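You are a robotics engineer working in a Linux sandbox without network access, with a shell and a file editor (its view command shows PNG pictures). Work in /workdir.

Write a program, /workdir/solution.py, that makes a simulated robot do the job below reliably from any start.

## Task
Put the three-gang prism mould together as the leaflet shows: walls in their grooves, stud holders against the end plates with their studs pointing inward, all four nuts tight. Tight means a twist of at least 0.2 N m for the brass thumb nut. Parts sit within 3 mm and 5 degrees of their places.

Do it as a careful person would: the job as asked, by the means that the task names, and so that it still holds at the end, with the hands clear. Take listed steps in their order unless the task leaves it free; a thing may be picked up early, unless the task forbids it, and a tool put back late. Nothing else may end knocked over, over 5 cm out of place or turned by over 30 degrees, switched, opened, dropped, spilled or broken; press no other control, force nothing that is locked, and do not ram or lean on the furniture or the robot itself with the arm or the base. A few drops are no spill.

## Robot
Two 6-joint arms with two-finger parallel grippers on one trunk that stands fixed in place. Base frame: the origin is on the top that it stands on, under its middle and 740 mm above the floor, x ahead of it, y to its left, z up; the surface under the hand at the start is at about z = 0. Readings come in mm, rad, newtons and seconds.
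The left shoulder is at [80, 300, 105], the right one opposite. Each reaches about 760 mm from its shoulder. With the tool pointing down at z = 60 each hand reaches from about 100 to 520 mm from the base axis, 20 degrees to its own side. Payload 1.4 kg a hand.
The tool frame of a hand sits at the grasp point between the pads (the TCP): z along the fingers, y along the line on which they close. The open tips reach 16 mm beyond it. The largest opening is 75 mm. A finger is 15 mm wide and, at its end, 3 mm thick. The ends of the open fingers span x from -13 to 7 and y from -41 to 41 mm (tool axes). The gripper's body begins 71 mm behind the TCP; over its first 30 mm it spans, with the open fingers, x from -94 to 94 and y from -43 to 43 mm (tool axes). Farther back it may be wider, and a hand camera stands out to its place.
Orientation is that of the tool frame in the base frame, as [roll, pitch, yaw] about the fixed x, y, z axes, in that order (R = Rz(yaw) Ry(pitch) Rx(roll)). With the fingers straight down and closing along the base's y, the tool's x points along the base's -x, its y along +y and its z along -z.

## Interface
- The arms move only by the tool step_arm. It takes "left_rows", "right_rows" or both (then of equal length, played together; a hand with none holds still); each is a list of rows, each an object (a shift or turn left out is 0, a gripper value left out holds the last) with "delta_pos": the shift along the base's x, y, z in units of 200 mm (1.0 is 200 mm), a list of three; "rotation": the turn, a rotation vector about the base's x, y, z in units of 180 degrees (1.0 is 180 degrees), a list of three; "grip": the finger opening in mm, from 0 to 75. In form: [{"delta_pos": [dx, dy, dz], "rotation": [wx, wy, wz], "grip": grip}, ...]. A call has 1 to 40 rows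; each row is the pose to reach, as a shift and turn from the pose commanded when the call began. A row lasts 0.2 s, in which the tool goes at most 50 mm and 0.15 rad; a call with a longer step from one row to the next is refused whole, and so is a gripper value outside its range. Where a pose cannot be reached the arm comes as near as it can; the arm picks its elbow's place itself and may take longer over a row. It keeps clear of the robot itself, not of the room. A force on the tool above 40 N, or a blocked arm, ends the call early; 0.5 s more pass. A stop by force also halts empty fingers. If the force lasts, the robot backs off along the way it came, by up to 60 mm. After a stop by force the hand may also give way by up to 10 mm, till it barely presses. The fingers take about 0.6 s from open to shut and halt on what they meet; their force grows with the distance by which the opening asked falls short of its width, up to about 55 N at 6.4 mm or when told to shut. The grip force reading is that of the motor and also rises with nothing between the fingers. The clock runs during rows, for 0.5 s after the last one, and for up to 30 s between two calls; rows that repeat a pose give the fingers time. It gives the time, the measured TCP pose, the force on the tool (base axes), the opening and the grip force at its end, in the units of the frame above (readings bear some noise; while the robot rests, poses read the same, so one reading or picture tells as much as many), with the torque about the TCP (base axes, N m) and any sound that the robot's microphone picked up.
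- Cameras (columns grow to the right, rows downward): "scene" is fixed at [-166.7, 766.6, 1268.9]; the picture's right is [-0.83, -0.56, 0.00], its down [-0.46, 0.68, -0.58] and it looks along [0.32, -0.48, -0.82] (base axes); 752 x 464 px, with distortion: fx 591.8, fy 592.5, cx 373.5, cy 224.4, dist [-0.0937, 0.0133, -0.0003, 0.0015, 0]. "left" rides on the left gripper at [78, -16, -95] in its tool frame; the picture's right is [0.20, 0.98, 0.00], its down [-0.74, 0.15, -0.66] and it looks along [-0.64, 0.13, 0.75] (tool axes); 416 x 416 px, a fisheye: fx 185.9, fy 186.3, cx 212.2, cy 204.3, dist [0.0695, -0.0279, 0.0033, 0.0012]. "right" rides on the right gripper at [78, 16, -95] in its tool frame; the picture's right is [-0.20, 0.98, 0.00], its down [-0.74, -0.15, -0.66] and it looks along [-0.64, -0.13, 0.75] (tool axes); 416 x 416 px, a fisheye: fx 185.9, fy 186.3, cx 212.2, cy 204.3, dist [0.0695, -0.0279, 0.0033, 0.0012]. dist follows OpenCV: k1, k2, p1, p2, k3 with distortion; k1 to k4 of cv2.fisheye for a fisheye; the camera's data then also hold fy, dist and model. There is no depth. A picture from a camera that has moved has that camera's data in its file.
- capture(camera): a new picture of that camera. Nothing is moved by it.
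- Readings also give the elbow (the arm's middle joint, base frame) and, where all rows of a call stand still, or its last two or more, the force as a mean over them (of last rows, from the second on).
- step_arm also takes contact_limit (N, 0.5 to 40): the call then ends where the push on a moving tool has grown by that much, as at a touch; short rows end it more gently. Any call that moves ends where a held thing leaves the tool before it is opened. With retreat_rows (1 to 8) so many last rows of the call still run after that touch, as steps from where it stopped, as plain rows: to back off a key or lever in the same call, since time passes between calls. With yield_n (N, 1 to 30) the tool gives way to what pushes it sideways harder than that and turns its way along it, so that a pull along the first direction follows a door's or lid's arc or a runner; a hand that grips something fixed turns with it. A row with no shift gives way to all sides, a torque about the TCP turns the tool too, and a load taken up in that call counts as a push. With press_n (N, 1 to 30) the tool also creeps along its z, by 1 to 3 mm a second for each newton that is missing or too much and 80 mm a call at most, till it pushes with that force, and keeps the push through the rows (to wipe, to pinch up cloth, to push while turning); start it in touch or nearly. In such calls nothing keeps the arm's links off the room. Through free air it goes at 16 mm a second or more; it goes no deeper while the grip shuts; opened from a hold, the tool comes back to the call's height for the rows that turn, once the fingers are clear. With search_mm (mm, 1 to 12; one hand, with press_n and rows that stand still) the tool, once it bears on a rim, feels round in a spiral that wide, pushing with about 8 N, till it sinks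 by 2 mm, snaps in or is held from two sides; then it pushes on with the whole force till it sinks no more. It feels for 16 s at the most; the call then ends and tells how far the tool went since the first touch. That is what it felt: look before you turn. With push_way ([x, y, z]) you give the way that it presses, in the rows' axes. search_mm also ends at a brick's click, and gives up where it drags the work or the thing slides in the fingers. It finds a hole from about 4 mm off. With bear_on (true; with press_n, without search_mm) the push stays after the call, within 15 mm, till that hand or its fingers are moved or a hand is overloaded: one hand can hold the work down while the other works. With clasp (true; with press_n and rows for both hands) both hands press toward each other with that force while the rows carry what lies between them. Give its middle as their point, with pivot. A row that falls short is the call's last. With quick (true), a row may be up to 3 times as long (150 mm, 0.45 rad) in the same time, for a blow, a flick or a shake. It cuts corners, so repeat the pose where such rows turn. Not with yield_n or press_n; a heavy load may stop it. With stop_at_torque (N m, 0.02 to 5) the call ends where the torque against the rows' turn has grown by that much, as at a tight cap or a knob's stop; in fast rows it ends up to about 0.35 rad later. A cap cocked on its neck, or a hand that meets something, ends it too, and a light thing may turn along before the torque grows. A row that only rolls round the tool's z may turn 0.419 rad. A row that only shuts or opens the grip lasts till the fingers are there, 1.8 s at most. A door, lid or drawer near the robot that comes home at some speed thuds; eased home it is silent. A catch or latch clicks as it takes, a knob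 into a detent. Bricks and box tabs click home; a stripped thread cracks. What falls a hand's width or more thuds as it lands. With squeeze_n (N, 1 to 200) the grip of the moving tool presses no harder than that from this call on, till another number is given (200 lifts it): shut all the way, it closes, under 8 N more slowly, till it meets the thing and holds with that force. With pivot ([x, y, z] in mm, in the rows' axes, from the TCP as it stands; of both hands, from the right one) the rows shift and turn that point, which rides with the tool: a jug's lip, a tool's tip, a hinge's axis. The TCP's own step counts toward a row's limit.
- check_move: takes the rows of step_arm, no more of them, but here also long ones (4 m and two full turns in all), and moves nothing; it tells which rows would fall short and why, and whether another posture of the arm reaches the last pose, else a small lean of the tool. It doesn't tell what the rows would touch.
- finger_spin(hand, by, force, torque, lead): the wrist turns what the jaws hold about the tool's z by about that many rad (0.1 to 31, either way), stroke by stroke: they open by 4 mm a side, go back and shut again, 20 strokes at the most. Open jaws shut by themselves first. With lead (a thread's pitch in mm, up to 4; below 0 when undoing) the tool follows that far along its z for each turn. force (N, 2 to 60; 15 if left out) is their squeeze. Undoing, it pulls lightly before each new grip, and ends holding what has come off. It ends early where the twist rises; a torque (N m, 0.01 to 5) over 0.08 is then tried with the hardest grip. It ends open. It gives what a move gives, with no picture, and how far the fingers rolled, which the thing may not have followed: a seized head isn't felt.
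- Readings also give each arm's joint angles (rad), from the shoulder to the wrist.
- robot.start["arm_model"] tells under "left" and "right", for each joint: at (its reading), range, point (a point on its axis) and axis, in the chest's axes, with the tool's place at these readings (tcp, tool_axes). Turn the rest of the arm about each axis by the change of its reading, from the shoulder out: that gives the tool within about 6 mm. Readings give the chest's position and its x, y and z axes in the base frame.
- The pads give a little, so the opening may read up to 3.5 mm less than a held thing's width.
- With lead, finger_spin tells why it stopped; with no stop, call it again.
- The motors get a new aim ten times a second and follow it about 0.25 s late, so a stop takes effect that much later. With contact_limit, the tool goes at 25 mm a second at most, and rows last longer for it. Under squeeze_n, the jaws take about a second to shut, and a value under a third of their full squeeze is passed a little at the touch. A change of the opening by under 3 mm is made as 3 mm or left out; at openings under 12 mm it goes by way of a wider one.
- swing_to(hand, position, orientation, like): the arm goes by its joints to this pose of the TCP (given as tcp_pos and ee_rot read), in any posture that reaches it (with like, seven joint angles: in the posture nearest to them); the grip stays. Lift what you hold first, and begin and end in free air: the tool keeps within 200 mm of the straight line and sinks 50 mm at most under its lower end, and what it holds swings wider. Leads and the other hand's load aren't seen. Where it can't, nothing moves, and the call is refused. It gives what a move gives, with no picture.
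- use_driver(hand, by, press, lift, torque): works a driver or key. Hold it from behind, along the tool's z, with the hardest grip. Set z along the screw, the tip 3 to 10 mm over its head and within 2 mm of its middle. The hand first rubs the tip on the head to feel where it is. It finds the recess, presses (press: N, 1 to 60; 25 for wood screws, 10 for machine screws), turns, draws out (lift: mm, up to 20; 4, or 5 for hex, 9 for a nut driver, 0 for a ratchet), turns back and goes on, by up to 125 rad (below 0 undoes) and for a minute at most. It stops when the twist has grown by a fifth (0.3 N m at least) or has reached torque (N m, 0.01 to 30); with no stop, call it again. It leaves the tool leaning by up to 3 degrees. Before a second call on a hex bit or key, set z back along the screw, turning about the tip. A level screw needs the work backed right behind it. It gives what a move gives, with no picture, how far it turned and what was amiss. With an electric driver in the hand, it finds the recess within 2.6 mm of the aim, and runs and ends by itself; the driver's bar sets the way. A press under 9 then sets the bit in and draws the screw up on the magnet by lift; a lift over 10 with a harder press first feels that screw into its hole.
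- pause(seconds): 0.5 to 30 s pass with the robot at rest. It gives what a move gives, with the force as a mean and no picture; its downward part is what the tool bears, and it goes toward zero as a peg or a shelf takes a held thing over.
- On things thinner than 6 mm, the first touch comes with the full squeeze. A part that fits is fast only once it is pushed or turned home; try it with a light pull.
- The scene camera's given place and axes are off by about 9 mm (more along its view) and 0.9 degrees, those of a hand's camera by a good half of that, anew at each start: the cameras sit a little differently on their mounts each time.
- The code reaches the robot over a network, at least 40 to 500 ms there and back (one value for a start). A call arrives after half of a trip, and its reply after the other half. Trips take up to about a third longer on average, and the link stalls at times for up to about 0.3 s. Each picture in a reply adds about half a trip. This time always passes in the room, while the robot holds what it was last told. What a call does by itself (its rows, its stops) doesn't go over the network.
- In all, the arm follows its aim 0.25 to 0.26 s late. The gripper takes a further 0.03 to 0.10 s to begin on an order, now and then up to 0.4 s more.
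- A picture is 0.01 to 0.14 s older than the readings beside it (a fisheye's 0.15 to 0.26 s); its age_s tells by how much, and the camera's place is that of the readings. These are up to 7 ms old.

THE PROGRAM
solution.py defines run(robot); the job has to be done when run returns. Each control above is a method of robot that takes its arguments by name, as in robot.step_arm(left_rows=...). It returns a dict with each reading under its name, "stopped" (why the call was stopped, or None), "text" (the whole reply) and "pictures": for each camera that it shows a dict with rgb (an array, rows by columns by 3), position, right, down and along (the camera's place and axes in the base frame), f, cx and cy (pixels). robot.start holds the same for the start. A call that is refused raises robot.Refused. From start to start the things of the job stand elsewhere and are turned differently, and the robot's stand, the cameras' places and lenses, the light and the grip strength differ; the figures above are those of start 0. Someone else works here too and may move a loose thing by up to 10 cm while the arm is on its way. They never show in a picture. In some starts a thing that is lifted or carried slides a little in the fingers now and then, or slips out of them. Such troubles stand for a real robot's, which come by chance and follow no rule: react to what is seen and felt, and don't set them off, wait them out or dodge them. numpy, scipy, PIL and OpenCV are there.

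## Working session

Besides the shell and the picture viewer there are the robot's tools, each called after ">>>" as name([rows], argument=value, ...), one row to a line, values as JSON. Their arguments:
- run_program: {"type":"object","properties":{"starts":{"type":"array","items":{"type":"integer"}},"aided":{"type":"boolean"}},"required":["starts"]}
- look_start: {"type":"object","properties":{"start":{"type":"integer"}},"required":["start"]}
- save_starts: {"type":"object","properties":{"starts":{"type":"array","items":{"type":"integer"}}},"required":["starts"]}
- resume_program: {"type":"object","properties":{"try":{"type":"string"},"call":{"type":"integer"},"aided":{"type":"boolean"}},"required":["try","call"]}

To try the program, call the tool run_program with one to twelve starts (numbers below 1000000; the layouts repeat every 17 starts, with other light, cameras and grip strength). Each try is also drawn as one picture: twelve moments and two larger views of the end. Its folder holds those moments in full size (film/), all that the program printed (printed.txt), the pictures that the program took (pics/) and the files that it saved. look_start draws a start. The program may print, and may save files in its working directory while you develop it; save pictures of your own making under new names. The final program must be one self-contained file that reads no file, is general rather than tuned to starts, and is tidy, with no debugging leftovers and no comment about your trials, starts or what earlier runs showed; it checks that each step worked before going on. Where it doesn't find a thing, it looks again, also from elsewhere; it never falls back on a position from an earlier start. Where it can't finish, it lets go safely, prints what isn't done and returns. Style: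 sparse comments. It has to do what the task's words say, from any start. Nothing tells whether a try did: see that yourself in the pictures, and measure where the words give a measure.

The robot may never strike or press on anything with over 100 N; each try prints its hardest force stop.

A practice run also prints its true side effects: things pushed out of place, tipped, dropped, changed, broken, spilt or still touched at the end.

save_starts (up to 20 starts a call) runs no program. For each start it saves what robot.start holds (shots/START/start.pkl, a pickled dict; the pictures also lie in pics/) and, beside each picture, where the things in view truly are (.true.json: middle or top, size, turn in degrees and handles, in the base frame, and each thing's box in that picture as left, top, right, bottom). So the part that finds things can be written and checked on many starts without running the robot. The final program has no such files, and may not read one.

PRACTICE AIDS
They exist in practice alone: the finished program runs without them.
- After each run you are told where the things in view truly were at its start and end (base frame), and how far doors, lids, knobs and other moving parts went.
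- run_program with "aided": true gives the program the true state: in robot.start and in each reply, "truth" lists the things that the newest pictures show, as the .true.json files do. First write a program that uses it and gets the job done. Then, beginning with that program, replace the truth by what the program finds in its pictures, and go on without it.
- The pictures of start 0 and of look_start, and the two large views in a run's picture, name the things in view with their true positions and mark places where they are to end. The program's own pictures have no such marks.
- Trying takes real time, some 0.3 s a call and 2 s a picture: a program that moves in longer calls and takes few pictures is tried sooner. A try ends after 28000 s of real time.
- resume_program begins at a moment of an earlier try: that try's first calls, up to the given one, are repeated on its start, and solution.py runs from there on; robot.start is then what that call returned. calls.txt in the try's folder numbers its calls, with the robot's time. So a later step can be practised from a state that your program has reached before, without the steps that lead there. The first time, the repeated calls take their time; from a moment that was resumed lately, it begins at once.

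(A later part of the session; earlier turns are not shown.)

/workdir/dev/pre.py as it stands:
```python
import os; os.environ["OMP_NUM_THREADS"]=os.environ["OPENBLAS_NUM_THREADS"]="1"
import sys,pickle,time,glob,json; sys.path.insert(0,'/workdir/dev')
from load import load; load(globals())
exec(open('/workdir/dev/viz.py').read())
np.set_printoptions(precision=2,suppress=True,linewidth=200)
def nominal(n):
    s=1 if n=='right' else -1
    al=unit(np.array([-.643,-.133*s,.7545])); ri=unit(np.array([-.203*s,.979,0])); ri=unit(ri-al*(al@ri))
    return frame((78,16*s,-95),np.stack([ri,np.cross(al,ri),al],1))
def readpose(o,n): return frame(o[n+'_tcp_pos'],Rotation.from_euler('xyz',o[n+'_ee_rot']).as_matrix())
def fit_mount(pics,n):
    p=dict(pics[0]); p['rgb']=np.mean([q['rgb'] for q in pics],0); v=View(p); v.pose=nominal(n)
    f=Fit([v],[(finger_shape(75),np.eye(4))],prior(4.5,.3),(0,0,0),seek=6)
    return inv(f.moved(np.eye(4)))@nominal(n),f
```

```bash
cd /workdir; cat src/g_handle.py
```

```text
# ---------------------------------------------------------------- taking hold and letting go

def way_out(kind, pose, tool, clear=0):
    """The shift that takes the fingertips well over a part, or back from one that stands on end."""
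    if on_end(kind, pose):
        return -BACK * tool[:3, 2]
    tips = apply(tool, [(x, 0, z) for x, _, z in FINGER_OUTLINE])[:, 2].min()
    return Z * (apply(pose, corners_of(kind))[:, 2].max() - tips + 11 + clear)


def gripped(kind, held):
    """The pose near this one in which the part lies square between the pads."""
    middle, R = apply(held, middle_of(kind)), held[:3, :3]
    face = R[:, np.argmax(np.abs(R[1]))]
    face = unit(Y - R[:, 2] * R[1, 2]) if kind == "nut" else face * np.sign(face[1])
    return frame(middle * (1, 0, 1), rot(np.cross(face, Y)) @ R) @ frame(-middle_of(kind))


class Handler(Survey):
    def reach(self, arm, T, speed=80.0, tries=3, within=0.8):
        """Brings the tool straight to a nearby pose, making up for friction."""
        goal = arm.posture(T)
        lever = np.linalg.norm(arm.chain.jacobian(goal)[:3], axis=0) + 90
        for _ in range(tries):
            miss = goal - arm.q
            way, drag = np.sign(miss), arm.drag(goal)
            off = np.abs(miss) * lever > within / 2
            if np.abs(miss * lever).max() < within:
                break
            if np.abs(miss * lever).max() > 12:
                path = arm.solve(np.array([blend(arm.pose(), T, t) for t in (0.25, 0.5, 0.75, 1)]))[0]
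                arm.glide(arm.aim_for(path) + 0.9 * drag * way * off, speed, rest=1)
            else:
                lag = (arm.aim - arm.aim_for(arm.q)) * way
                arm.play([arm.aim + off * (miss + way * np.where(lag > 0.6 * drag, 0, 0.9 * drag - lag))] * 2)
        log("  reach", gap(arm.pose(), T) / (1, 1, 1, DEG, DEG, DEG))  # dbg

    def lift(self, arm, rise, speed=80.0):
        self.reach(arm, arm.pose(self.raised(arm, arm.q, arm.pose()[2, 3] + rise)), speed, tries=1)

    def sunk(self, part):
        """Whether a loose part lies between the walls of the mould, which hide it from a hand that is over it."""
        middle = apply(inv(self.base.pose) @ part.pose, middle_of(part.kind))
        loose = part.kind in ("holder", "nut") and part.seat is None and all(part is not arm.part for arm in self.arms)
        return loose and bool((np.abs(middle) < (STUD_X, GROOVES[-1], PLATE + HEIGHT)).all())

    def sight(self, arm, part, view, last, spread):
        """A resting part's pose as this arm sees it."""
        if self.sunk(part):
            on_plate = inv(self.base.pose) @ part.pose
            return self.sight_mould(arm, view, last @ inv(on_plate)) @ on_plate
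        for widen in (1, 3):
            fit = Fit([view], [(part.shape, last)], widen * spread, apply(last, middle_of(part.kind)), self.scenery(part), seek=4)
            show("sight " + part.kind, view, fit)  # dbg
            log("sight", part.kind, fit.nudge[:3], fit.nudge[3:] / DEG, fit.support, fit.seen)  # dbg
            if fit.support > 0.6 and fit.seen > 15 and abs((fit.moved(last) - part.pose)[2, 3]) < 12:
                return fit.moved(last)
        self.lose(part)
        raise Trouble("the %s is not where it was" % KINDS[part.kind].name)

    def take_hold(self, arm, part, grasp, width, spare=8):
        """Closes the fingers on a part and gives its pose in the tool's frame, unless a close look at it calls for another plan."""
        planned, least, sunk = part.pose, width + spare, self.sunk(part)
        over = way_out(part.kind, planned, planned @ grasp, 20 * sunk)
        room = lambda: room_for(hand_balls(arm.name, least), (part.pose @ grasp)[None], self.obstacles(part), False)[0]
        arm.grip(min(least + 2 * np.clip(room() - 3, 0, 8), 75))
        self.travel(arm, arm.hover(shifted(planned @ grasp, over), 12))
        view = self.look(arm)
        if not sunk and not self.review(view, apply(planned, middle_of(part.kind)), part):
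            return None
        if room() < 0.5 or arm.solve(part.pose @ grasp)[1] < 0.02:
            return None
        if arm.opening > least + 3 + 2 * max(room() - 3, 0):
            arm.grip(least + 2 * max(room() - 3, 0))
        lean = np.r_[0, 0, 0, part.pose[:3, 0] * 3 * DEG * (part.kind == "holder")]
        seen = self.sight(arm, part, view, part.pose, joined(prior((3, 3, 3.5), (0.6, 0.6, 2)), lean[:, None]))
        self.reach(arm, shifted(seen @ grasp, over), tries=1)
        seen = self.sight(arm, part, self.look(arm), seen, prior(2, (0.4, 0.4, 1)))
        for _ in range(2):
            self.reach(arm, seen @ grasp, within=1.5)
            seen = self.sight(arm, part, self.look(arm), seen, prior(1.8, (0.4, 0.4, 0.8)))
            log("before closing", gap(arm.pose(), seen @ grasp)[:3])  # dbg
            short = np.linalg.norm(gap(arm.pose(), seen @ grasp)[:3])
            if short < 3:
                break
        if short > 12:
            arm.keep_out.append((np.array([[(-12, -40, -12), (12, 40, 12)]], float), seen @ grasp))
            raise Trouble("the %s hand does not get to the %s" % (arm.name, KINDS[part.kind].name))
        held = inv(arm.pose()) @ seen
        arm.grip(0)
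        log("closed", arm.width, arm.reply[arm.name + "_grasp_force"])  # dbg
        if not -3 < arm.width - width < 1.5 + (spare - 8) / 4:
            arm.grip(max(arm.width, width) + 8)
            self.lose(part)
            raise Trouble("the fingers missed the %s" % KINDS[part.kind].name)
        part.handled = True
        return held

    def pick(self, arm, part, grasp, width):
        held = self.take_hold(arm, part, grasp, width)
        if held is not None:
            rise = 48 if self.sunk(part) else 25
            arm.take(part, gripped(part.kind, held))
            self.lift(arm, rise, 50)
            self.sight_held(arm, self.look(arm))

    def tow(self, arm, part, tool, spare, grasp, goal):
        """Grips a part from this pose of the tool, which may swing it round, and drags it over the table to the goal."""
        width = KINDS[part.kind].widths[0]
        if self.take_hold(arm, part, inv(part.pose) @ tool, width, spare) is not None:
            start, end = arm.pose(), shifted(goal @ grasp, 3 * Z)
            part.pose = goal
            arm.follow([blend(start, end, t) for t in np.linspace(0, 1, 20)], 50)
            self.reach(arm, goal @ grasp, tries=2)
            log("TOWED", gap(arm.pose(), goal @ grasp) / (1, 1, 1, DEG, DEG, DEG), arm.force, arm.width)  # dbg
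            arm.grip(width + 14)
            self.lift(arm, way_out(part.kind, goal, arm.pose(), 5)[2])

    def sight_held(self, arm, view):
        """Finds how the part lies in the fingers, in which it may have slid."""
        part, tool = arm.part, arm.pose()
        if arm.width < 3:
            raise Trouble("the %s has left the fingers" % KINDS[part.kind].name)
        R, start = np.kron(np.eye(2), tool[:3, :3]), tool @ arm.taken
        others = [(p.shape, p.pose) for p in self.mould() if p is not self.base]
        fit = Fit([view], [(part.shape, start)], R @ prior((2, 1, 2), (0.6, 1, 0.6)), tool[:3, 3], others)
        if fit.support < 0.75:
            wide = Fit([view], [(part.shape, start)], R @ prior((6, 1, 6), (0.6, 7, 0.6)), tool[:3, 3], others, seek=6)
            log("held wide", (R.T @ wide.nudge) / (1, 1, 1, DEG, DEG, DEG), wide.support, wide.merit, fit.merit)  # dbg
            if wide.merit > fit.merit + 0.1 and wide.support > 0.6:
                fit = wide
                arm.take(part, inv(tool) @ wide.moved(start))
        log("held", (R.T @ fit.nudge) / (1, 1, 1, DEG, DEG, DEG), fit.support, fit.seen, "at", arm.held[:3, 3])  # dbg
        show("held " + part.kind, view, fit)  # dbg
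        if fit.support > 0.45:
            arm.held = inv(tool) @ fit.moved(start)
        part.pose = tool @ arm.held
        return fit.support > 0.45

    def sight_mould(self, arm, view, last=None, slack=1.0, without=None, proof=0.8):
        """The base plate's pose as this arm sees it; the mould is noted anew if it has been moved."""
        tool, start = arm.pose(), self.base.pose if last is None else last
        mould = [p for p in self.mould() if p is not without]
        others = self.scenery(*mould)

        def fitted(base, spread, seek):
            fit = Fit([view], [(p.shape, base @ inv(self.base.pose) @ p.pose) for p in mould], spread, tool[:3, 3], others, seek=seek)
            log("mould", fit.nudge[:3], fit.nudge[3:] / DEG, fit.support, fit.seen)  # dbg
            show("mould", view, fit)  # dbg
            return fit.support * (fit.seen > 30), fit.moved(base)

        moved = lambda T: np.linalg.norm(gap(self.base.pose, T)[:2]) > 11 or abs(gap(self.base.pose, T)[5]) > 3.5 * DEG
        loose = lambda base: joined(2 * ARM_SLACK, about(prior((8, 8, 0), (0, 0, 3)), base[:3, 3], tool[:3, 3]))
        support, seen = fitted(start, slack * ARM_SLACK, 3)
        if support < 0.6:
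            support, seen = max((support, seen), fitted(start, loose(start), 8), key=lambda entry: entry[0])
        if support < 0.5 or support < proof + 0.2 and moved(seen):
            near = view.open - blot(view, view.open.copy(), start[None, :3, 3], 110)
            for _, T in Hunt(view, "base", lambda _: 0, self.rng).run(view.open if not near.any() else near, count=5000)[:4]:
                T = T @ frame(turn=Z * np.pi * (T[:3, 0] @ start[:3, 0] < 0))
                support, seen = max((support, seen), fitted(T, loose(T), 5), key=lambda entry: entry[0])
        if support < (proof if moved(seen) else 0.5):
            raise Trouble("the mould is not to be made out")
        if moved(seen):
            log("MOULD MOVED", gap(self.base.pose, seen))  # dbg
            self.base.pose = flat_pose(seen[0, 3], seen[1, 3], 0, yaw_of(seen))
            for part in self.mould()[1:]:
                part.pose = self.base.pose @ part.seat
        return seen

    def offset(self, arm, seat, base=None, slack=1.0):
        """The base plate as the arm sees it, and how far the held part is from a seat on it."""
        view = self.look(arm)
        if not self.sight_held(arm, view) and base is None:
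            raise Trouble("the %s is not to be made out in the fingers" % KINDS[arm.part.kind].name)
        if base is None:
            arm.take(arm.part, arm.held)
        base = self.sight_mould(arm, view, base, slack)
        d = gap(seat, inv(base) @ arm.pose() @ arm.held)
        log("OFFSET", d[:3], d[3:] / DEG, arm.force)  # dbg
        return base, d

    def come_over(self, arm, seat, start):
        """Carries the held part to a pose over its seat, and gives the base plate as the arm sees it there."""
        for _ in range(3):
            self.travel(arm, arm.hover(shifted(self.base.pose @ start @ inv(arm.held), -6 * Z), 6), 150)
            base, d = self.offset(arm, start)
            if np.linalg.norm(d[:2]) < 12 and np.abs(d[3:]).max() < 4 * DEG:
                break
        tool = seat[None] @ inv(arm.held)
        if arm.solve(base @ tool)[1][0] < 0 or room_for(hand_balls(arm.name, arm.width), self.base.pose @ tool, self.obstacles(arm.part))[0] < -1.5:
            raise Blocked("the %s cannot be set in as it is held" % KINDS[arm.part.kind].name)
        return base

    def line_up(self, arm, seat, height):
        """Brings the held part just over the mouth of its seat, each time from the same side of every joint's friction."""
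        base = self.come_over(arm, seat, shifted(seat, Z * (height + 18)))
        J = arm.chain.jacobian(arm.q)
        side = np.array([1, np.sign(J[2, 1]), np.sign(J[2, 2]), -np.sign(J[2, 2]) * np.sign(J[3:, 2] @ J[3:, 3]),
                         -np.sign(J[:2, 0] @ J[:2, 4]), -np.sign(J[5, 0] * J[5, 5])])
        lag = -side * arm.drag(arm.q)
        for attempt in range(5):
            goal = arm.posture(base @ shifted(seat, Z * (height + (3.5 if attempt else 10))) @ inv(arm.held))
            stroke = side * (2 * arm.drag(goal) + 0.013)
            arm.play([arm.aim_for(goal) + lag + stroke * t for t in (1, 1, 0.6, 0.3, 0.1, 0, 0)])
            base, d = self.offset(arm, seat, base, 0.5)
            if d[2] > height + 1.5 or not attempt:
                lag = np.clip(arm.aim - arm.aim_for(arm.q), -0.08, 0.08)
            if np.linalg.norm(d[:2]) + 80 * abs(d[5]) * (arm.part.kind != "nut") < 1.2 and d[2] < height + 7 and np.abs(d[3:5]).max() < 0.012:
                break
        return base, d

    def dip(self, arm, seat):
        """Dips the held holder edgewise into its bay and turns it square, which centres it between the walls."""
        stage = lambda angle, z: seat @ frame((0, 9 * abs(angle), z), Z * angle)
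        angles = np.array([55, -55, 45, -45, 35, -35]) * DEG
        tools = np.array([self.base.pose @ stage(angle, 30) for angle in angles]) @ inv(arm.held)
        costs = hold_costs(arm, tools, self.obstacles(arm.part), 30, arm.width) - 5 * np.abs(angles)
        if costs.min() == np.inf:
            raise Blocked("there is no room to turn a stud holder over its bay")
        angle = angles[np.argmin(costs)]
        base = self.come_over(arm, seat, stage(angle, HEIGHT + 18))
        for _ in range(3):
            self.reach(arm, base @ stage(angle, HEIGHT + 5) @ inv(arm.held), tries=2)
            base, d = self.offset(arm, stage(angle, HEIGHT + 5), base, 0.5)
            if np.linalg.norm(d[:2]) < 2.5:
                break
        self.reach(arm, base @ stage(angle, HEIGHT - 11) @ inv(arm.held), 40, tries=2)
        arm.follow([base @ stage(a, HEIGHT - 11) @ inv(arm.held) for a in np.linspace(angle, 0, 8)], 100)
        log("DIP", angle / DEG, gap(seat, inv(base) @ arm.pose() @ arm.held) / (1, 1, 1, DEG, DEG, DEG), arm.force)  # dbg
        return base, np.r_[0, 0, HEIGHT - 11, 0, 0, 0]

    def wiggle(self, arm, radius=4.5, turns=3, grow=1.0):
        """Presses the held part lightly on what is under it while it goes round in a ring that grows or shrinks, and yaws to and fro."""
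        t = np.r_[np.zeros(3), np.linspace(0, 1, 11 * turns), 1]
        size = np.where(t % 1 > 0, 0.75 + grow * (t - 0.5) / 2, 0)
        phase = 2 * np.pi * turns * t
        d = size[:, None] * np.c_[radius * np.cos(phase), radius * np.sin(phase), np.zeros((len(t), 3)), 0.016 * np.sin(1.4 * phase)]
        arm.press([arm.chain.inverse(nudged(arm.chain.forward(arm.aim), row))[0] for row in d], 1.5)

    def insert(self, arm, seat):
        """Lowers the held part all the way into a seat; gives the base plate as the arm sees it, and the part's offset."""
        K, holder = KINDS[arm.part.kind], arm.part.kind == "holder"
        for attempt in range(4):
            base, d = self.dip(arm, seat) if holder else self.line_up(arm, seat, K.depth)
            for push in range(4):
                self.wiggle(arm, grow=-1.5 if holder else 1)
                before, (base, d) = min(d[2], K.depth), self.offset(arm, seat, base)
                log("RESULT", arm.part.kind, attempt, push, d[:3], d[3:] / DEG)  # dbg
                stalled, lean = d[2] > before - 2, np.abs(d[3:5]).max() / (2 if holder else 1)
                astray = np.linalg.norm(d[:2]) > (12 if holder else 4.5)
                if d[2] < (5.5 if stalled else 2.5) and lean < 2.5 * DEG and not astray:
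                    return base, d
                if stalled or astray or lean > 3.5 * DEG:
                    break
                self.reach(arm, base @ shifted(seat, Z * (d[2] + 2)) @ inv(arm.held), tries=1)
            self.lift(arm, K.depth + 18 - d[2], 50)
        raise Trouble("the %s does not go in" % K.name)

    def let_go(self, arm, pose, seat=None, spare=10, clear=5):
        part, held, away = arm.part, arm.held, way_out(arm.part.kind, arm.pose() @ arm.held, arm.pose(), clear)
        part.pose, part.seat = pose, seat
        arm.take(None, None)
        if on_end(part.kind, pose):
            log("on end", gap(pose, arm.pose() @ held) / (1, 1, 1, DEG, DEG, DEG))  # dbg
            self.reach(arm, shifted(pose, Z * (arm.pose() @ held - pose)[2, 3]) @ inv(held), tries=2)
            arm.grip(np.minimum(arm.width + np.array([-3, 0, 3, 10, 30]), 75))
            self.reach(arm, shifted(arm.pose(), away), 40, tries=1)
        else:
            arm.grip(arm.width + spare)
            self.lift(arm, away[2])

    def set_down(self, arm, pose):
        """Stands the held part at a place, unless a look shows that this is not free."""
        part = arm.part
        self.travel(arm, arm.hover(shifted(pose, 15 * Z) @ inv(arm.held), 7), 150)
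        view = self.look(arm)
        self.sight_held(arm, view)
        if not self.review(view, pose[:3, 3]) or room_for(part_balls(part.kind, 0), shifted(pose, Z)[None], self.obstacles(part), False)[0] < 0.5:
            raise Blocked("the place for the %s is not free" % KINDS[part.kind].name)
        self.reach(arm, shifted(pose, 6 * Z) @ inv(arm.held), tries=2)
        arm.press([arm.aim] * 9, 3)
        T = arm.pose() @ arm.held
        log("set down", gap(pose, T) / (1, 1, 1, DEG, DEG, DEG))  # dbg
        self.let_go(arm, nudged(pose, gap(pose, T) * (1, 1, 0, 0, 0, 1)))

    # ------------------------------------------------------------ choosing arms and grasps

    def hold_table(self, part, pose, lift, spare, strain=5):
        """The twins of a pose of the part, and for each arm, twin and grasp what it costs to hold the part so."""
        K, poses = KINDS[part.kind], twins(part.kind, pose)
        tools, tall = poses[:, None] @ K.grasps, on_end(part.kind, pose)
        return poses, np.array([hold_costs(arm, tools, self.obstacles(part), lift, K.widths + spare, strain, tall) for arm in self.arms])

    def holds(self, part, pose, lift, spare):
        """For each arm and grasp, the least cost of holding the part at this pose, varied after setbacks, and the twin that goes with it."""
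        poses, costs = self.hold_table(part, pose, lift, spare)
        whim = self.setbacks * (self.rng.random() + self.rng.random((2, 1)) + self.rng.random(costs[:, 0].shape))
        return costs.min(1) + KINDS[part.kind].costs / 2 + whim, poses[costs.argmin(1)]

    def strokes(self, nut, pose):
        """For each arm and grasp, the longest clockwise turn of a nut at this pose, and the twin at which it starts."""
        for strain in (2.5, 0):
            poses, costs = self.hold_table(nut, pose, 20, 20, strain)
            free, spans = (costs < 1.2) & KINDS["nut"].seating, np.zeros(costs.shape)
            run = free
            for step in range(1, 19):
                run = run & np.roll(free, step, 1)
                spans += run * 10 * DEG
            if spans.max() > 1.3:
                break
        return spans.max(1), poses[(spans - 0.01 * np.minimum(costs, 9)).argmax(1)]

    def seat_holds(self, part, seat):
        K = KINDS[part.kind]
        if part.kind == "nut":
            spans, poses = self.strokes(part, self.base.pose @ seat)
            return np.where(spans > 1, 3 / np.maximum(spans, 1), np.inf) + K.costs, poses
        costs, poses = self.holds(part, self.base.pose @ seat, K.depth + 14, 5)
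        return np.where(K.seating, costs + 2 * K.costs, np.inf), poses

    def spots(self, part, rest):
        """Poses in which a part can be put down on the table or on the bare base plate."""
        poses = [flat_pose(x, y, 0, yaw * DEG) for x in range(110, 520, 30) for y in range(-480, 481, 30) for yaw in range(0, 360, 20)]
        if part.kind == "end":
            poses += [self.base.pose @ flat_pose(x, 0, PLATE, yaw * DEG) for x in (-30, 0, 30) for yaw in (70, 90, 110, 250, 270, 290)]
        poses, feet = np.array(poses), apply(rest, part_balls(part.kind, 0)[:, :3])
        feet = np.c_[feet, np.full(len(feet), 60 * on_end(part.kind, rest))][feet[:, 2] < 1][::3]
        poses = poses[self.on_bench(apply(poses, feet[:, :3]), 50).all(1)]
        room = np.concatenate([room_for(feet, chunk, self.obstacles(part, self.base), False) for chunk in np.array_split(poses, 20)])
        off_plate = room_for(feet, poses, [(self.base.shape.boxes, self.base.pose)], False)
        return poses[(room > 20) & ((off_plate > 20) | (poses[:, 2, 3] > 0))] @ rest

    def best_spot(self, part, rest, *legs):
        """Where to put a part down so that it costs least to hold it in one way, as (cost, arm, grasp, opening), of each leg."""
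        def costs(poses, obstacles):
            return [np.array([cost + hold_costs(arm, poses @ grasp, obstacles, 45, opening, tall=tall) for cost, arm, grasp, opening in leg])
                    for leg in legs]

        spots, tall = self.spots(part, rest), on_end(part.kind, rest)
        reach = sum(c.min(0) for c in costs(spots, None))
        order = np.argsort(reach)[:np.isfinite(reach).sum()]
        for chosen in (order[:400:5], order[1::len(order) // 300 + 1]) if len(order) > 1 else ():
            tables = costs(spots[chosen], self.obstacles(part))
            total = sum(c.min(0) for c in tables) + self.setbacks * self.rng.random(len(chosen))
            best = np.argmin(total)
            if np.isfinite(total[best]):
                return total[best], spots[chosen[best]], np.argmin(tables[0][:, best])
        return np.inf, None, 0

    def relay(self, part, here, starts, rest, onward):
        """The best move of a part to a place from which it can be taken on in one of the onward ways."""
        K, here = KINDS[part.kind], np.where(off_table(part.kind, rest), here, np.inf)
        ways = [(a, g) for a in (0, 1) for g in np.argsort(here[a])[:6] if np.isfinite(here[a, g])]
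        if not ways or not onward:
            return (np.inf,)
        cost, spot, first = self.best_spot(part, rest, [(here[a, g], self.arms[a], K.grasps[g], K.widths[g] + 8) for a, g in ways], onward)
        return cost + 4, part, starts[ways[first]], *ways[first], spot, False

    def plan(self, kind, seat):
        """The next move towards filling a seat: the part, the arm, the grasp's number, where it goes, and whether that is the seat."""
        K, parts = KINDS[kind], [p for p in self.parts if p.kind == kind and p.seat is None]
        if not parts:
            return None
        there, goals = self.seat_holds(max(parts, key=self.sunk), seat)
        heres = [(part, *self.holds(part, part.pose, 45, 8)) for part in parts]
        heres = sorted([(part, here - 20 * self.sunk(part), starts) for part, here, starts in heres], key=lambda entry: entry[1].min())
        options = []
        for part, here, starts in heres:
            a, g = np.unravel_index(np.argmin(here + there), here.shape)
            options.append((here[a, g] + there[a, g], part, starts[a, g], a, g, goals[a, g], True))
        onward = [(there[a, g], self.arms[a], K.grasps[g], K.widths[g] + 8) for a in (0, 1) for g in np.argsort(there[a])[:6] if there[a, g] < np.inf]
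        for part, here, starts in heres[:3]:
            if min(option[0] for option in options) > here.min() + there.min() + 4:
                options.append(self.relay(part, here, starts, np.eye(4), onward))
        for rest in LYING.get(kind, ()) if min(option[0] for option in options) == np.inf else ():
            righting = np.flatnonzero(off_table(kind, np.eye(4)) & off_table(kind, rest))
            onward = [(K.costs[g] / 4, arm, inv(rest) @ twin @ K.grasps[g], K.widths[g] + 8)
                      for arm, twin, g in product(self.arms, twins(kind, rest), righting[np.argsort(K.costs[righting])[:6]])]
            options += [self.relay(part, here, starts, rest, onward) for part, here, starts in heres[:2]
                        if kind == "nut" or abs(part.pose[2] - rest[2]).max() > 0.3]
        best = min(options, key=lambda option: option[0])
        if best[0] == np.inf:
            return None
        cost, part, part.pose, a, g, goal, final = best
        log("PLAN", kind, cost, self.arms[a].name, part.pose[:3, 3], K.grasps[g][:3, 2], goal[:3, 3], final, np.array([o[0] for o in options]))  # dbg
        return part, self.arms[a], g, goal, final

    def tow_goal(self, arm, part, start, grasp):
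        """The best pose, with its cost, for picking a part up to which it can be dragged straight once the fingers have swung it to the start."""
        K, tool, obstacles = KINDS[part.kind], start @ grasp, self.obstacles(part)
        body, hand = part_balls(part.kind, 0), hand_balls(arm.name, K.widths[0])
        body = body[body[:, 2] == 0] + (0, 0, 5, 0)
        swing = room_for(body, np.array([blend(part.pose, start, t) for t in np.linspace(0, 1, 8)]), obstacles, False)
        rooms = lambda tools: np.array([room_for(body, tools @ inv(grasp), obstacles, False), room_for(hand, tools, obstacles, False)])
        first = rooms(tool[None])
        if swing.min() < min(swing[0] - 1, 6) or first[1, 0] < 5:
            return np.inf, None
        moves = np.c_[self.rng.uniform(-260, 260, (2500, 2)), np.zeros((2500, 3)), self.rng.normal(0, 0.5, 2500)]
        lengths = np.linalg.norm(moves[:, :2], axis=1)
        risks = lengths / 150 + np.abs(moves[:, 5]) + hold_costs(arm, np.array([nudged(tool, move) for move in moves]), None, 35, 0, 0)
        for t in np.linspace(1, 0.05, 20):
            alive, last = np.flatnonzero(risks < np.inf), t == 1
            if not len(alive):
                return np.inf, None
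            tools = np.array([nudged(tool, t * move) for move in moves[alive]])
            room = rooms(tools)
            free = (room > np.minimum(first - 1 + t * lengths[alive] / 12, [[14], [20]])).all(0)
            free &= self.on_bench(apply(tools @ inv(grasp), body[:, :3]), 20 * last).all(1)
            risks[alive] += np.where(free, 3 / np.maximum(room, 1).min(0), np.inf)
            risks[alive[free]] += hold_costs(arm, tools[free], obstacles, 35 * last, K.widths[0] + 8 + 6 * last, 0)
        goals, risks = np.array([nudged(tool, move) for move in moves])[risks < np.inf] @ inv(grasp), risks[risks < np.inf]
        plain = inv(start) @ twins(part.kind, start)[:, None] @ K.grasps[::3]
        costs = np.min([hold_costs(other, goals[:, None, None] @ plain, None, 45, 0) + K.costs[::3] / 2 for other in self.arms], (0, 2, 3))
        options = [(self.holds(part, goals[i], 45, 8)[0].min() + risks[i], goals[i]) for i in np.argsort(costs + risks)[:8]]
        log("tow goals", len(goals), np.isfinite(costs).sum(), first.T, np.sort(risks)[:3])  # dbg
        return min(options, key=lambda option: option[0], default=(np.inf, None))

    def plan_tow(self, kind):
        """A way to drag one of the parts that cannot be picked up where they lie."""
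        options = []
        for part in [p for p in self.parts if p.kind == kind and kind in TOWS and p.seat is None and p.pose[2, 3] < 1 and p.pose[2, 2] > 0.99]:
            for arm, skew in product(self.arms, range(-30, 31, 10)):
                (holds, costs), spare = TOWS[kind], 9 + abs(skew)
                starts = np.array([turned(part.pose, tool[:3, 3], Z * skew * DEG) for tool in part.pose @ holds])
                costs = costs / 8 + abs(skew) / 8 + hold_costs(arm, starts @ holds, self.obstacles(), 35, KINDS[kind].widths[0] + spare)
                costs += self.setbacks * self.rng.random(len(costs))
                options += [(costs[g], arm, part, starts[g], holds[g], spare) for g in np.argsort(costs)[:3] if costs[g] < np.inf]
        plans = []
        for cost, arm, part, start, grasp, spare in sorted(options, key=lambda option: option[0])[:14]:
            onward, goal = self.tow_goal(arm, part, start, grasp) if len(plans) < 4 else (np.inf, None)
            if onward < np.inf:
                log("PLAN TOW", kind, cost, onward, arm.name, part.pose[:3, 3], grasp[:3, 3], grasp[:3, 2], spare, goal[:2, 3], yaw_of(goal) / DEG, yaw_of(part.pose) / DEG)  # dbg
                plans.append((cost + onward, (arm, part, start @ grasp, spare, grasp, goal)))
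        return min(plans, key=lambda plan: plan[0])[1] if plans else None
```

```bash
cd /workdir; cat src/h_job.py
```

```text
# ---------------------------------------------------------------- the job

# Torques at the hand (N m); both leave a margin over the nuts' 0.2 N m for the friction of the joints.
TIGHT, FIRM = 0.45, 0.35
# A holder as it is first let go in its bay, in the frame of its seat.
LOOSE_HOLDER = frame((0, 13.5, 0))


class Stuck(Exception):
    """The job cannot go on."""


class Job(Handler):
    def place(self, arm, goal, grasp):
        """Puts the held part into its seat, given in the base plate's frame."""
        part = arm.part
        if part.kind == "nut":
            self.start_thread(arm, goal)
            return
        base, d = self.insert(arm, goal)
        if part.kind == "holder":
            self.draw_home(arm, part, grasp, self.stand(arm, goal, base, d))
        else:
            self.let_go(arm, self.base.pose @ goal, goal)
            self.inspect(arm, part, base)

    def inspect(self, arm, part, base):
        """Checks by a look that a part that has been let go lies in its seat."""
        view = self.look(arm)
        base = self.sight_mould(arm, view, base, without=part)
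        T, others = base @ part.seat, [(p.shape, base @ inv(self.base.pose) @ p.pose) for p in self.mould() if p is not part]
        fit = Fit([view], [(part.shape, T)], prior(1, 0.5), apply(T, middle_of(part.kind)), others)
        show("inspect", view, fit)  # dbg
        log("INSPECT", part.kind, fit.nudge[:3], fit.nudge[3:] / DEG, fit.support, fit.seen)  # dbg
        if fit.seen > 20 and fit.support < 0.55 or np.linalg.norm(fit.nudge[:3]) > 5:
            self.lose(part)
            raise Trouble("the %s does not lie in its seat" % KINDS[part.kind].name)

    def audit(self):
        """Looks down on the mould: whether it has been moved, how things lie that fell into it, and which holders have left their places."""
        holders = [part for part in self.mould() if part.kind == "holder" and part.fast]
        marks = [(x, y, 40) for x in (-92, -50, 50, 92) for y in (-72, -30, 30, 72)]
        for attempt in range(5):
            arms = sorted(self.arms, key=lambda arm: np.linalg.norm(self.base.pose[:3, 3] - arm.chain.point[0]) + 100 * arm.parked)
            arm = next((arm for arm in arms if arm.part), arms[attempt % 2])
            view = self.overlook(arm, apply(self.base.pose, marks), (230, 330) if attempt % 3 else (160, 220))
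            if not view:
                continue
            try:
                seen = self.sight_mould(arm, view, proof=0.6)
            except Trouble:
                continue
            view.pose = self.base.pose @ inv(seen) @ view.pose
            for part in [part for part in self.parts if self.sunk(part)]:
                self.review(view, apply(part.pose, middle_of(part.kind)), part)
            for holder in holders[:]:
                astray = self.astray(view, holder)
                if astray is not None:
                    holder.fast = not astray
                    holders.remove(holder)
            if not holders or arm.part or attempt > 2:
                return
        raise Trouble("the mould is not to be made out from above")

    # ------------------------------------------------------------ stud holders

    def astray(self, view, holder):
        """Whether a view from over the mould shows a holder fallen over or off its end plate; None if it does not tell."""
        T, others = self.base.pose @ holder.seat, self.scenery(holder)
        back = apply(T @ ON_STUD, [(x, y, z) for x in (-12, -6, 0, 6, 12) for y, z in ((2, 39.5), (-2, 39.5), (-4.5, 36), (-4.5, 32))])
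        beyond = back + 60 * unit(back - view.pose[:3, 3])
        back = back[~hidden(beyond, view, [(BARE_HOLDER, T @ frame((0, 3, 0)))]) & view.shows(view.pixels(back), view.open)]
        fallen = share(view, "brass", back, others, None) if len(back) > 5 else None
        if fallen is None:
            return None
        fit = Fit([view], [(holder.shape, T)], np.kron(np.eye(2), T[:3, :3]) @ prior((0.5, 3, 0.3), (0, 0, 1)), T[:3, 3], others, seek=4)
        show("holder", view, fit)  # dbg
        log("AUDIT", holder.seat[:2, 3], fallen, len(back), fit.nudge[:3] @ T[:3, :3], fit.support, fit.seen)  # dbg
        return fallen > 0.4 or fit.support > 0.6 and fit.nudge[:3] @ T[:3, 1] > 2.2

    def stand(self, arm, goal, base, d):
        """Lets go of a holder in its bay, far enough from the end plate for the finger between them to touch neither."""
        for _ in range(2):
            if abs(d[0]) < 2.5:
                break
            self.reach(arm, base @ shifted(goal, Z * (d[2] + 1)) @ inv(arm.held), tries=2)
            base, d = self.offset(arm, goal, base, 0.5)
        log("STAND", d[:3], d[3:] / DEG, d[:3] @ goal[:3, 1])  # dbg
        self.let_go(arm, self.base.pose @ goal, goal @ inv(LOOSE_HOLDER), 10 + np.clip(d[:3] @ goal[:3, 1], -3, 2), 20)
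        return base

    def backing(self, holder):
        """The width of a holder with its end plate, or of the clamp bar that lies over both."""
        return 30 if self.occupant("bar", seats("bar")[int(holder.seat[0, 3] < 0)]) else 22

    def pinch(self, arm, holder, aims, openings):
        """Grips a holder with its end plate, slowly, as a jolt would topple its neighbours, and notes whether they met."""
        width = self.backing(holder)
        arm.play(aims, width + np.array(openings), squeeze_n=200)
        arm.grip(width + np.array([6, 3, 0, -3, -6]))
        log("PINCH", arm.width, arm.force)  # dbg
        show("pinched", self.look(arm))  # dbg
        if -2 < arm.width - width < 0.8:
            holder.pose, holder.fast = self.base.pose @ holder.seat, True
        arm.grip(max(arm.width, width) + 14)
        self.lift(arm, 42)

    def draw_home(self, arm, holder, grasp, base):
        """Draws a holder that stands in its bay against the end plate."""
        tool = holder.seat @ frame((0, 3 - self.backing(holder) / 2, -2.5)) @ grasp
        self.reach(arm, shifted(base @ tool, 42 * Z), tries=1)
        arm.grip(68)
        base = self.sight_mould(arm, self.look(arm), base)
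        self.reach(arm, base @ tool, within=1.5)
        self.pinch(arm, holder, [arm.aim] * 6, (30, 24, 18, 15, 12, 9))

    def set_up(self, holder):
        """Raises a holder that may have fallen over, with a finger that follows the arc of its upper edge, and draws it home."""
        width, (sweeps, costs) = self.backing(holder), bay_grasps(19)
        start, middle = [holder.seat @ frame((0, y, 0)) @ sweeps for y in (37 - width, 3 - width / 2)]
        costs = costs + [hold_costs(arm, self.base.pose @ [start, middle], self.obstacles(holder), 52, 75).sum(0) for arm in self.arms]
        a, g = np.unravel_index(np.argmin(costs + self.setbacks * self.rng.random(costs.shape)), costs.shape)
        log("SET UP", holder.seat[:2, 3], costs.min(1))  # dbg
        if costs[a, g] == np.inf or self.setbacks > 3:
            self.lose(holder)
            raise Trouble("a stud holder cannot be set against its end plate")
        arm, start, middle = self.arms[a], start[g], middle[g]
        arm.grip(75)
        self.travel(arm, arm.hover(shifted(self.base.pose @ start, 54 * Z), 6))
        base = self.sight_mould(arm, self.look(arm), without=holder)
        self.reach(arm, shifted(base @ start, 36 * Z), tries=2)
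        base = self.sight_mould(arm, self.look(arm), base, without=holder)
        self.reach(arm, base @ start, 50)
        self.reach(arm, shifted(base @ middle, 2 * Z), 25, tries=2)
        openings = np.arange(72 - width, 8, -3)
        path = np.array([arm.posture(shifted(base @ middle, Z * rise)) for rise in np.sqrt(39 ** 2 - (openings / 2) ** 2) - 28])
        self.pinch(arm, holder, arm.aim_for(path) + 0.9 * arm.drag(path) * np.sign(path[-1] - path[0]), openings)
        if not holder.fast:
            raise Trouble("a stud holder does not sit against its end plate")

    # ------------------------------------------------------------ nuts

    def arc(self, arm, nut, tool, axis, span):
        """Commands that screw the tool clockwise about an upright axis, as far as there is room, and the lead that friction asks for."""
        turns = np.linspace(0, span, int(span / 0.36) + 2)
        tools = np.array([shifted(turned(tool, axis, -Z * turn), -Z * turn / (2 * np.pi)) for turn in turns])
        path, room = arm.solve(tools)
        free = (room > 0.06) & (room_for(hand_balls(arm.name, 26), tools, self.obstacles(nut, *self.mould())) > 0)
        path = path[:max(2, np.argmin(np.r_[free[1:], False]) + 1)]
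        return path, 0.8 * FRICTION * np.sign(np.gradient(path, axis=0))

    def start_thread(self, arm, seat):
        """Sets the held nut on its stud and turns it until a light pull shows that the thread has caught."""
        nut, depth = arm.part, KINDS["nut"].depth
        for attempt in range(4):
            base, d = self.line_up(arm, seat, depth)
            self.wiggle(arm, 2.5, 2)
            base, d = self.offset(arm, seat, base)
            log("RESULT nut", attempt, d[:3], d[3:] / DEG)  # dbg
            if np.linalg.norm(d[:2]) < 3 and d[2] < depth + 1 + attempt and np.abs(d[3:5]).max() < 5 * DEG:
                path, lead = self.arc(arm, nut, shifted(arm.pose(), -1.3 * Z), apply(arm.pose() @ arm.held, middle_of("nut")), 3.1)
                arm.play(np.vstack([path + lead, path[-1]]), quick=True)
                low, rest = arm.pose()[2, 3], arm.aim
                up = arm.solve(shifted(arm.pose(), 6 * Z))[0]
                arm.play([up + FRICTION * np.sign(up - arm.q)] * 2)
                log("PULL", arm.pose()[2, 3] - low, arm.force, len(path))  # dbg
                if arm.pose()[2, 3] - low < 3:
                    arm.play([rest] * 2)
                    self.let_go(arm, self.base.pose @ seat, seat, 16)
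                    return
            self.lift(arm, 18, 50)
        raise Trouble("a thumb nut does not catch its thread")

    def nut_height(self, arm, nut, base):
        """The base plate as the arm sees it, and how far a nut on its stud is over the clamp bar."""
        view = self.look(arm)
        base = self.sight_mould(arm, view, base, without=nut)
        T = shifted(base @ nut.seat, 3 * Z)
        fit = Fit([view], [(nut.shape, T)], prior((0.3, 0.3, 3), 0), T[:3, 3], seek=4)
        show("nut", view, fit)  # dbg
        log("nut height", fit.nudge[:3] + (0, 0, 3), fit.support, fit.seen)  # dbg
        if fit.support < 0.45:
            self.lose(nut)
            raise Trouble("a thumb nut is not on its stud")
        return base, fit.nudge[2] + 3

    def twist(self, arm, axis):
        """The torque (N m) that the hand meets about an upright axis."""
        return arm.reply[arm.name + "_torque"][2] + np.cross(arm.pose()[:3, 3] - axis, arm.force)[2] / 1000

    def snug(self, arm, axis):
        """Turns a nut in small steps with a hard grip; True if it takes the wanted torque."""
        arm.grip(0)
        tool, aim, angle, twists = arm.pose(), arm.aim - arm.q, 0.0, [0.0]
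        while angle < 0.5 and twists[-1] < TIGHT:
            angle += 0.04 + 0.06 * ramp(twists[-1], 0.35, 0.1)
            arm.play([arm.solve(turned(tool, axis, -Z * angle))[0] + aim] * 2)
            twists.append(self.twist(arm, axis))
        log("SNUG", angle, np.array(twists), gap(tool, arm.pose())[5], arm.force, arm.width, arm.reply[arm.name + "_grasp_force"])  # dbg
        return max(twists) > FIRM and sorted(twists)[-2] > 0.7 * FIRM

    def tighten(self, nut, down=False):
        """Runs a nut down stroke by stroke, unless it is down, and makes it tight."""
        K = KINDS["nut"]
        spans, starts = self.strokes(nut, nut.pose)
        worth = np.where(spans < 0.5, -np.inf, spans - K.costs + self.setbacks * self.rng.random(spans.shape))
        a, g = np.unravel_index(np.argmax(worth), spans.shape)
        arm, span, tool = self.arms[a], spans[a, g], inv(self.base.pose) @ starts[a, g] @ K.grasps[g]
        log("TIGHTEN", arm.name, span, K.grasps[g][:3, 2])  # dbg
        if span < 0.5:
            raise Trouble("a thumb nut is out of reach")
        arm.grip(44, 20)
        self.travel(arm, arm.hover(shifted(self.base.pose @ tool, 28 * Z), 8))
        base, height = self.nut_height(arm, nut, None)
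        for stroke in range(int(60 / span) + 4):
            if stroke % 5 == 0 or down:
                self.reach(arm, shifted(base @ tool, Z * max(height, 0)), tries=2)
                base, height = self.nut_height(arm, nut, base)
            axis, start = (base @ nut.seat)[:3, 3], shifted(base @ tool, Z * max(height, 0))
            if down and height < 2.5:
                self.reach(arm, start, tries=2)
                nut.fast = self.snug(arm, axis)
                arm.grip(44, 20)
                if nut.fast:
                    self.lift(arm, 36)
                    return
                self.reach(arm, start, 200, tries=1)
            path, lead = self.arc(arm, nut, start, axis, span)
            arm.play(arm.aim, 0)
            if not 22 < arm.width < 27:
                raise Trouble("the fingers missed a thumb nut")
            down = not arm.play(np.vstack([(path + lead)[1:], (path + lead)[-1]]), quick=True, stop_at_torque=0.15)
            log("STROKE", stroke, down, height, self.twist(arm, axis), arm.force, arm.width, len(path))  # dbg
            done = np.argmin(np.abs(path - arm.q).sum(1))
            arm.play(np.vstack([arm.aim, arm.aim, (path - lead)[done::-1]]), 44, quick=True)
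            height -= span / (2 * np.pi) * done / (len(path) - 1)
        raise Trouble("a thumb nut does not get tight")

    # ------------------------------------------------------------ the order of work, and what is done about troubles

    def occupant(self, kind, seat):
        return next((p for p in self.parts if p.kind == kind and p.seat is not None and
                     np.linalg.norm(apply(p.seat, middle_of(kind)) - apply(seat, middle_of(kind))) < 5), None)

    def filled(self, kind, seat):
        part = self.occupant(kind, seat)
        return part is not None and (part.fast or kind not in ("holder", "nut"))

    def carry(self, part, arm, g, goal, final):
        K = KINDS[part.kind]
        goal = inv(self.base.pose) @ goal if final else goal
        self.pick(arm, part, K.grasps[g], K.widths[g])
        if arm.part and final:
            self.place(arm, goal, K.grasps[g])
        elif arm.part:
            self.set_down(arm, goal)

    def advance(self, kind, seat, down=False):
        """Makes one move towards filling a seat."""
        part = self.occupant(kind, seat)
        if part:
            return self.tighten(part, down) if kind == "nut" else self.set_up(part)
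        seat = seat @ LOOSE_HOLDER if kind == "holder" else seat
        for attempt in range(3):
            if attempt:
                self.parts, self.ghosts = [p for p in self.parts if p.kind not in KINDS or p.seat is not None], []
                self.survey([])
            if any(self.sunk(p) for p in self.parts if p.kind == kind):
                self.audit()
            move = self.plan(kind, seat)
            tow = not move and self.plan_tow(kind)
            if move or tow:
                break
        else:
            raise Stuck("there is no %s in sight that can be brought to its place" % KINDS[kind].name)
        if tow:
            self.tow(*tow)
        else:
            self.carry(*move)
        if self.hints:
            self.search()

    def rise(self, arm):
        """Lifts a hand out of wherever it is, and leaves behind a part that is held fast there."""
        if arm.part and arm.width < 3:
            arm.part.pose = arm.pose() @ arm.held
            self.lose(arm.part)
            arm.take(None, None)
        if not arm.part and arm.opening < arm.width - 3:
            arm.grip(arm.width + 10)
        if arm.part:
            part, start = arm.part, arm.pose()
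            T = inv(self.base.pose) @ start @ arm.held
            seat = min(seats(part.kind), key=lambda seat: np.linalg.norm((seat - T)[:3, 3]))
            if part.kind == "nut" and np.linalg.norm((seat - T)[:2, 3]) < 8 and T[2, 3] < STUD_TOP + 3:
                self.let_go(arm, self.base.pose @ seat, seat, 16)
            else:
                self.lift(arm, 15, 30)
                if arm.pose()[2, 3] < start[2, 3] + 4:
                    self.reach(arm, start, tries=1)
                    self.let_go(arm, start @ arm.held)
                    self.lose(part)
        low = apply(arm.pose(), self.balls(arm)[:, :3])[:, 2].min()
        self.lift(arm, max((85 if self.floor(arm.pose()[None, :2, 3])[0] >= PLATE else 55) - low, 5), 50)

    def put_away(self, arm):
        """Stands down what a hand holds."""
        rests, grasp = np.array([np.eye(4), *LYING.get(arm.part.kind, ())]), inv(arm.held)
        unders = np.maximum(2 - room_for(hand_balls(arm.name, arm.width + 10), rests @ grasp, []), 0)
        rest, under = rests[np.argmin(unders)], unders.min()
        spot = self.best_spot(arm.part, rest, [(0, arm, shifted(grasp, under * rest[2, :3]), arm.width + 10)])[1]
        if spot is None:
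            raise Trouble("there is no place to put the %s down" % KINDS[arm.part.kind].name)
        self.set_down(arm, spot)

    def clear_hands(self):
        """Gets both hands clear and empty, with a look at the mould if one of them was near it."""
        for arm in [arm for arm in self.arms if not arm.parked]:
            near = np.linalg.norm((arm.pose() - self.base.pose)[:2, 3]) < 200
            self.rise(arm)
            if near and self.upset:
                self.upset = False
                self.audit()
            if arm.part:
                self.put_away(arm)

    def persist(self, step, done, tries):
        """Repeats a step until it is done, getting clear after each trouble."""
        trouble, self.setbacks = Trouble("a step does not come to an end"), 0
        for _ in range(tries):
            if done():
                return
            try:
                if self.upset and self.top:
                    self.clear_hands()
                    if self.hints:
                        self.search()
                self.upset = False
                step()
            except Trouble as caught:
                trouble, self.upset, self.setbacks = caught, True, self.setbacks + 1
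                log("TROUBLE", caught)  # dbg
            checkpoint(self) if self.top else 0  # dbg
        if not done():
            raise Stuck(trouble)

    def prepare(self):
        self.fold_up()
        self.get_bearings()
        self.survey(self.views[:])

    def fill(self, kind):
        for seat in seats(kind):
            self.persist(lambda: self.advance(kind, seat), lambda: self.filled(kind, seat), 12)

    def check_holders(self):
        """Looks the holders over and sets them right, until all are seen in their places."""
        for _ in range(4):
            looks = []
            self.persist(lambda: looks.append(self.audit()), lambda: looks, 3)
            if all(self.filled("holder", seat) for seat in seats("holder")):
                return
            self.fill("holder")

    def assemble(self):
        for kind in KINDS:
            self.fill(kind)
            if kind in ("holder", "bar"):
                self.check_holders()
        # Drawing down one end of a bar may ease the nut at its other end.
        for seat in seats("nut")[::2]:
            self.occupant("nut", seat).fast = False
            self.persist(lambda: self.advance("nut", seat, True), lambda: self.filled("nut", seat), 6)
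        self.check_holders()

    def withdraw(self):
        """Leaves both hands empty and clear of the work."""
        for _ in range(3):
            try:
                if self.top:
                    self.clear_hands()
                for arm in sorted(self.arms, key=lambda arm: arm.parked):
                    self.park(arm)
                return
            except Trouble:
                continue
        for arm in self.arms:
            if arm.part:
                for _ in range(2):
                    arm.press([arm.aim] * 30, 3)
                self.let_go(arm, arm.pose() @ arm.held)

    def work(self):
        try:
            self.persist(self.prepare, lambda: self.top and not self.unseen, 3)
            self.assemble()
        except Stuck as reason:
            print("The mould is not finished: %s." % reason)
            for kind in KINDS:
                count = sum(not self.filled(kind, seat) for seat in seats(kind))
                if count:
                    print("Not in place%s: %d x %s" % (" and tight" * (kind == "nut"), count, KINDS[kind].name))
        else:
            print("The mould is put together and its four nuts are tight.")
        try:
            self.withdraw()
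        except Trouble as trouble:
            print("The hands are not clear: %s." % trouble)


def run(robot):
    Job(robot).work()
```

```bash
cd /workdir; cat dev/phys.py; ls tmp | head -100; ls runs | tail -30
```

```text
exec(open('/workdir/dev/pre.py').read())
exec(open('/workdir/dev/hooks.py').read())
import traceback
def guarded(b, f):
    try: f()
    except Exception:
        log('CRASH', traceback.format_exc()); print(traceback.format_exc()[-400:]); checkpoint(b, True)
    log('END cpu', time.process_time(), 'real', time.time() - DEV['t0'])
a.png
b.png
built.py
c.png
cal.pkl
cal.py
cal2.py
cal3.py
ckpt
e1.py
e2.py
e3.py
e4.py
e5.py
e6.py
e7.py
ed.py
f.py
final.py
fing.pkl
fing.py
fing2.py
g.py
h.py
h1.py
hold_41.txt
hold_42.txt
hold_44.txt
hold_45.txt
hold_46.txt
hold_47.txt
hold_48.txt
hold_49.txt
k.py
k2.py
lay.py
leaf.py
leaf2.py
leaf3.py
load.txt
m1.py
n1.py
o2
ov.py
p1.py
p2.py
p3.py
p4.py
p5.py
probe.pkl
r1.py
r2.py
reach.py
s1.py
scenes.pkl
scenes0.png
scenes1.png
scenes2.png
solution_042.py
src_031
src_032
src_033
src_036
src_042
src_043
src_044
src_v1
t1.py
t2.py
t3.py
t4.py
t5.py
t6.py
t7.py
t8.py
v.py
w1.out
w1.py
w10.py
w11.py
w2.py
w3.py
w4.py
w5.py
w6.py
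w7.py
w8.py
w9.py
x1.py
x2.py
x3.py
036_start59
036_start60
036_start61
037_start50
037_start52
038_start52
039_start50
040_start54
041_start54
042_start62
042_start63
042_start67
042_start69
043_start103
043_start64
043_start65
043_start66
043_start68
043_start70
043_start71
043_start72
043_start73
043_start74
043_start75
043_start86
044_start74
045_start74
046_start103
047_start74
048_start74
```

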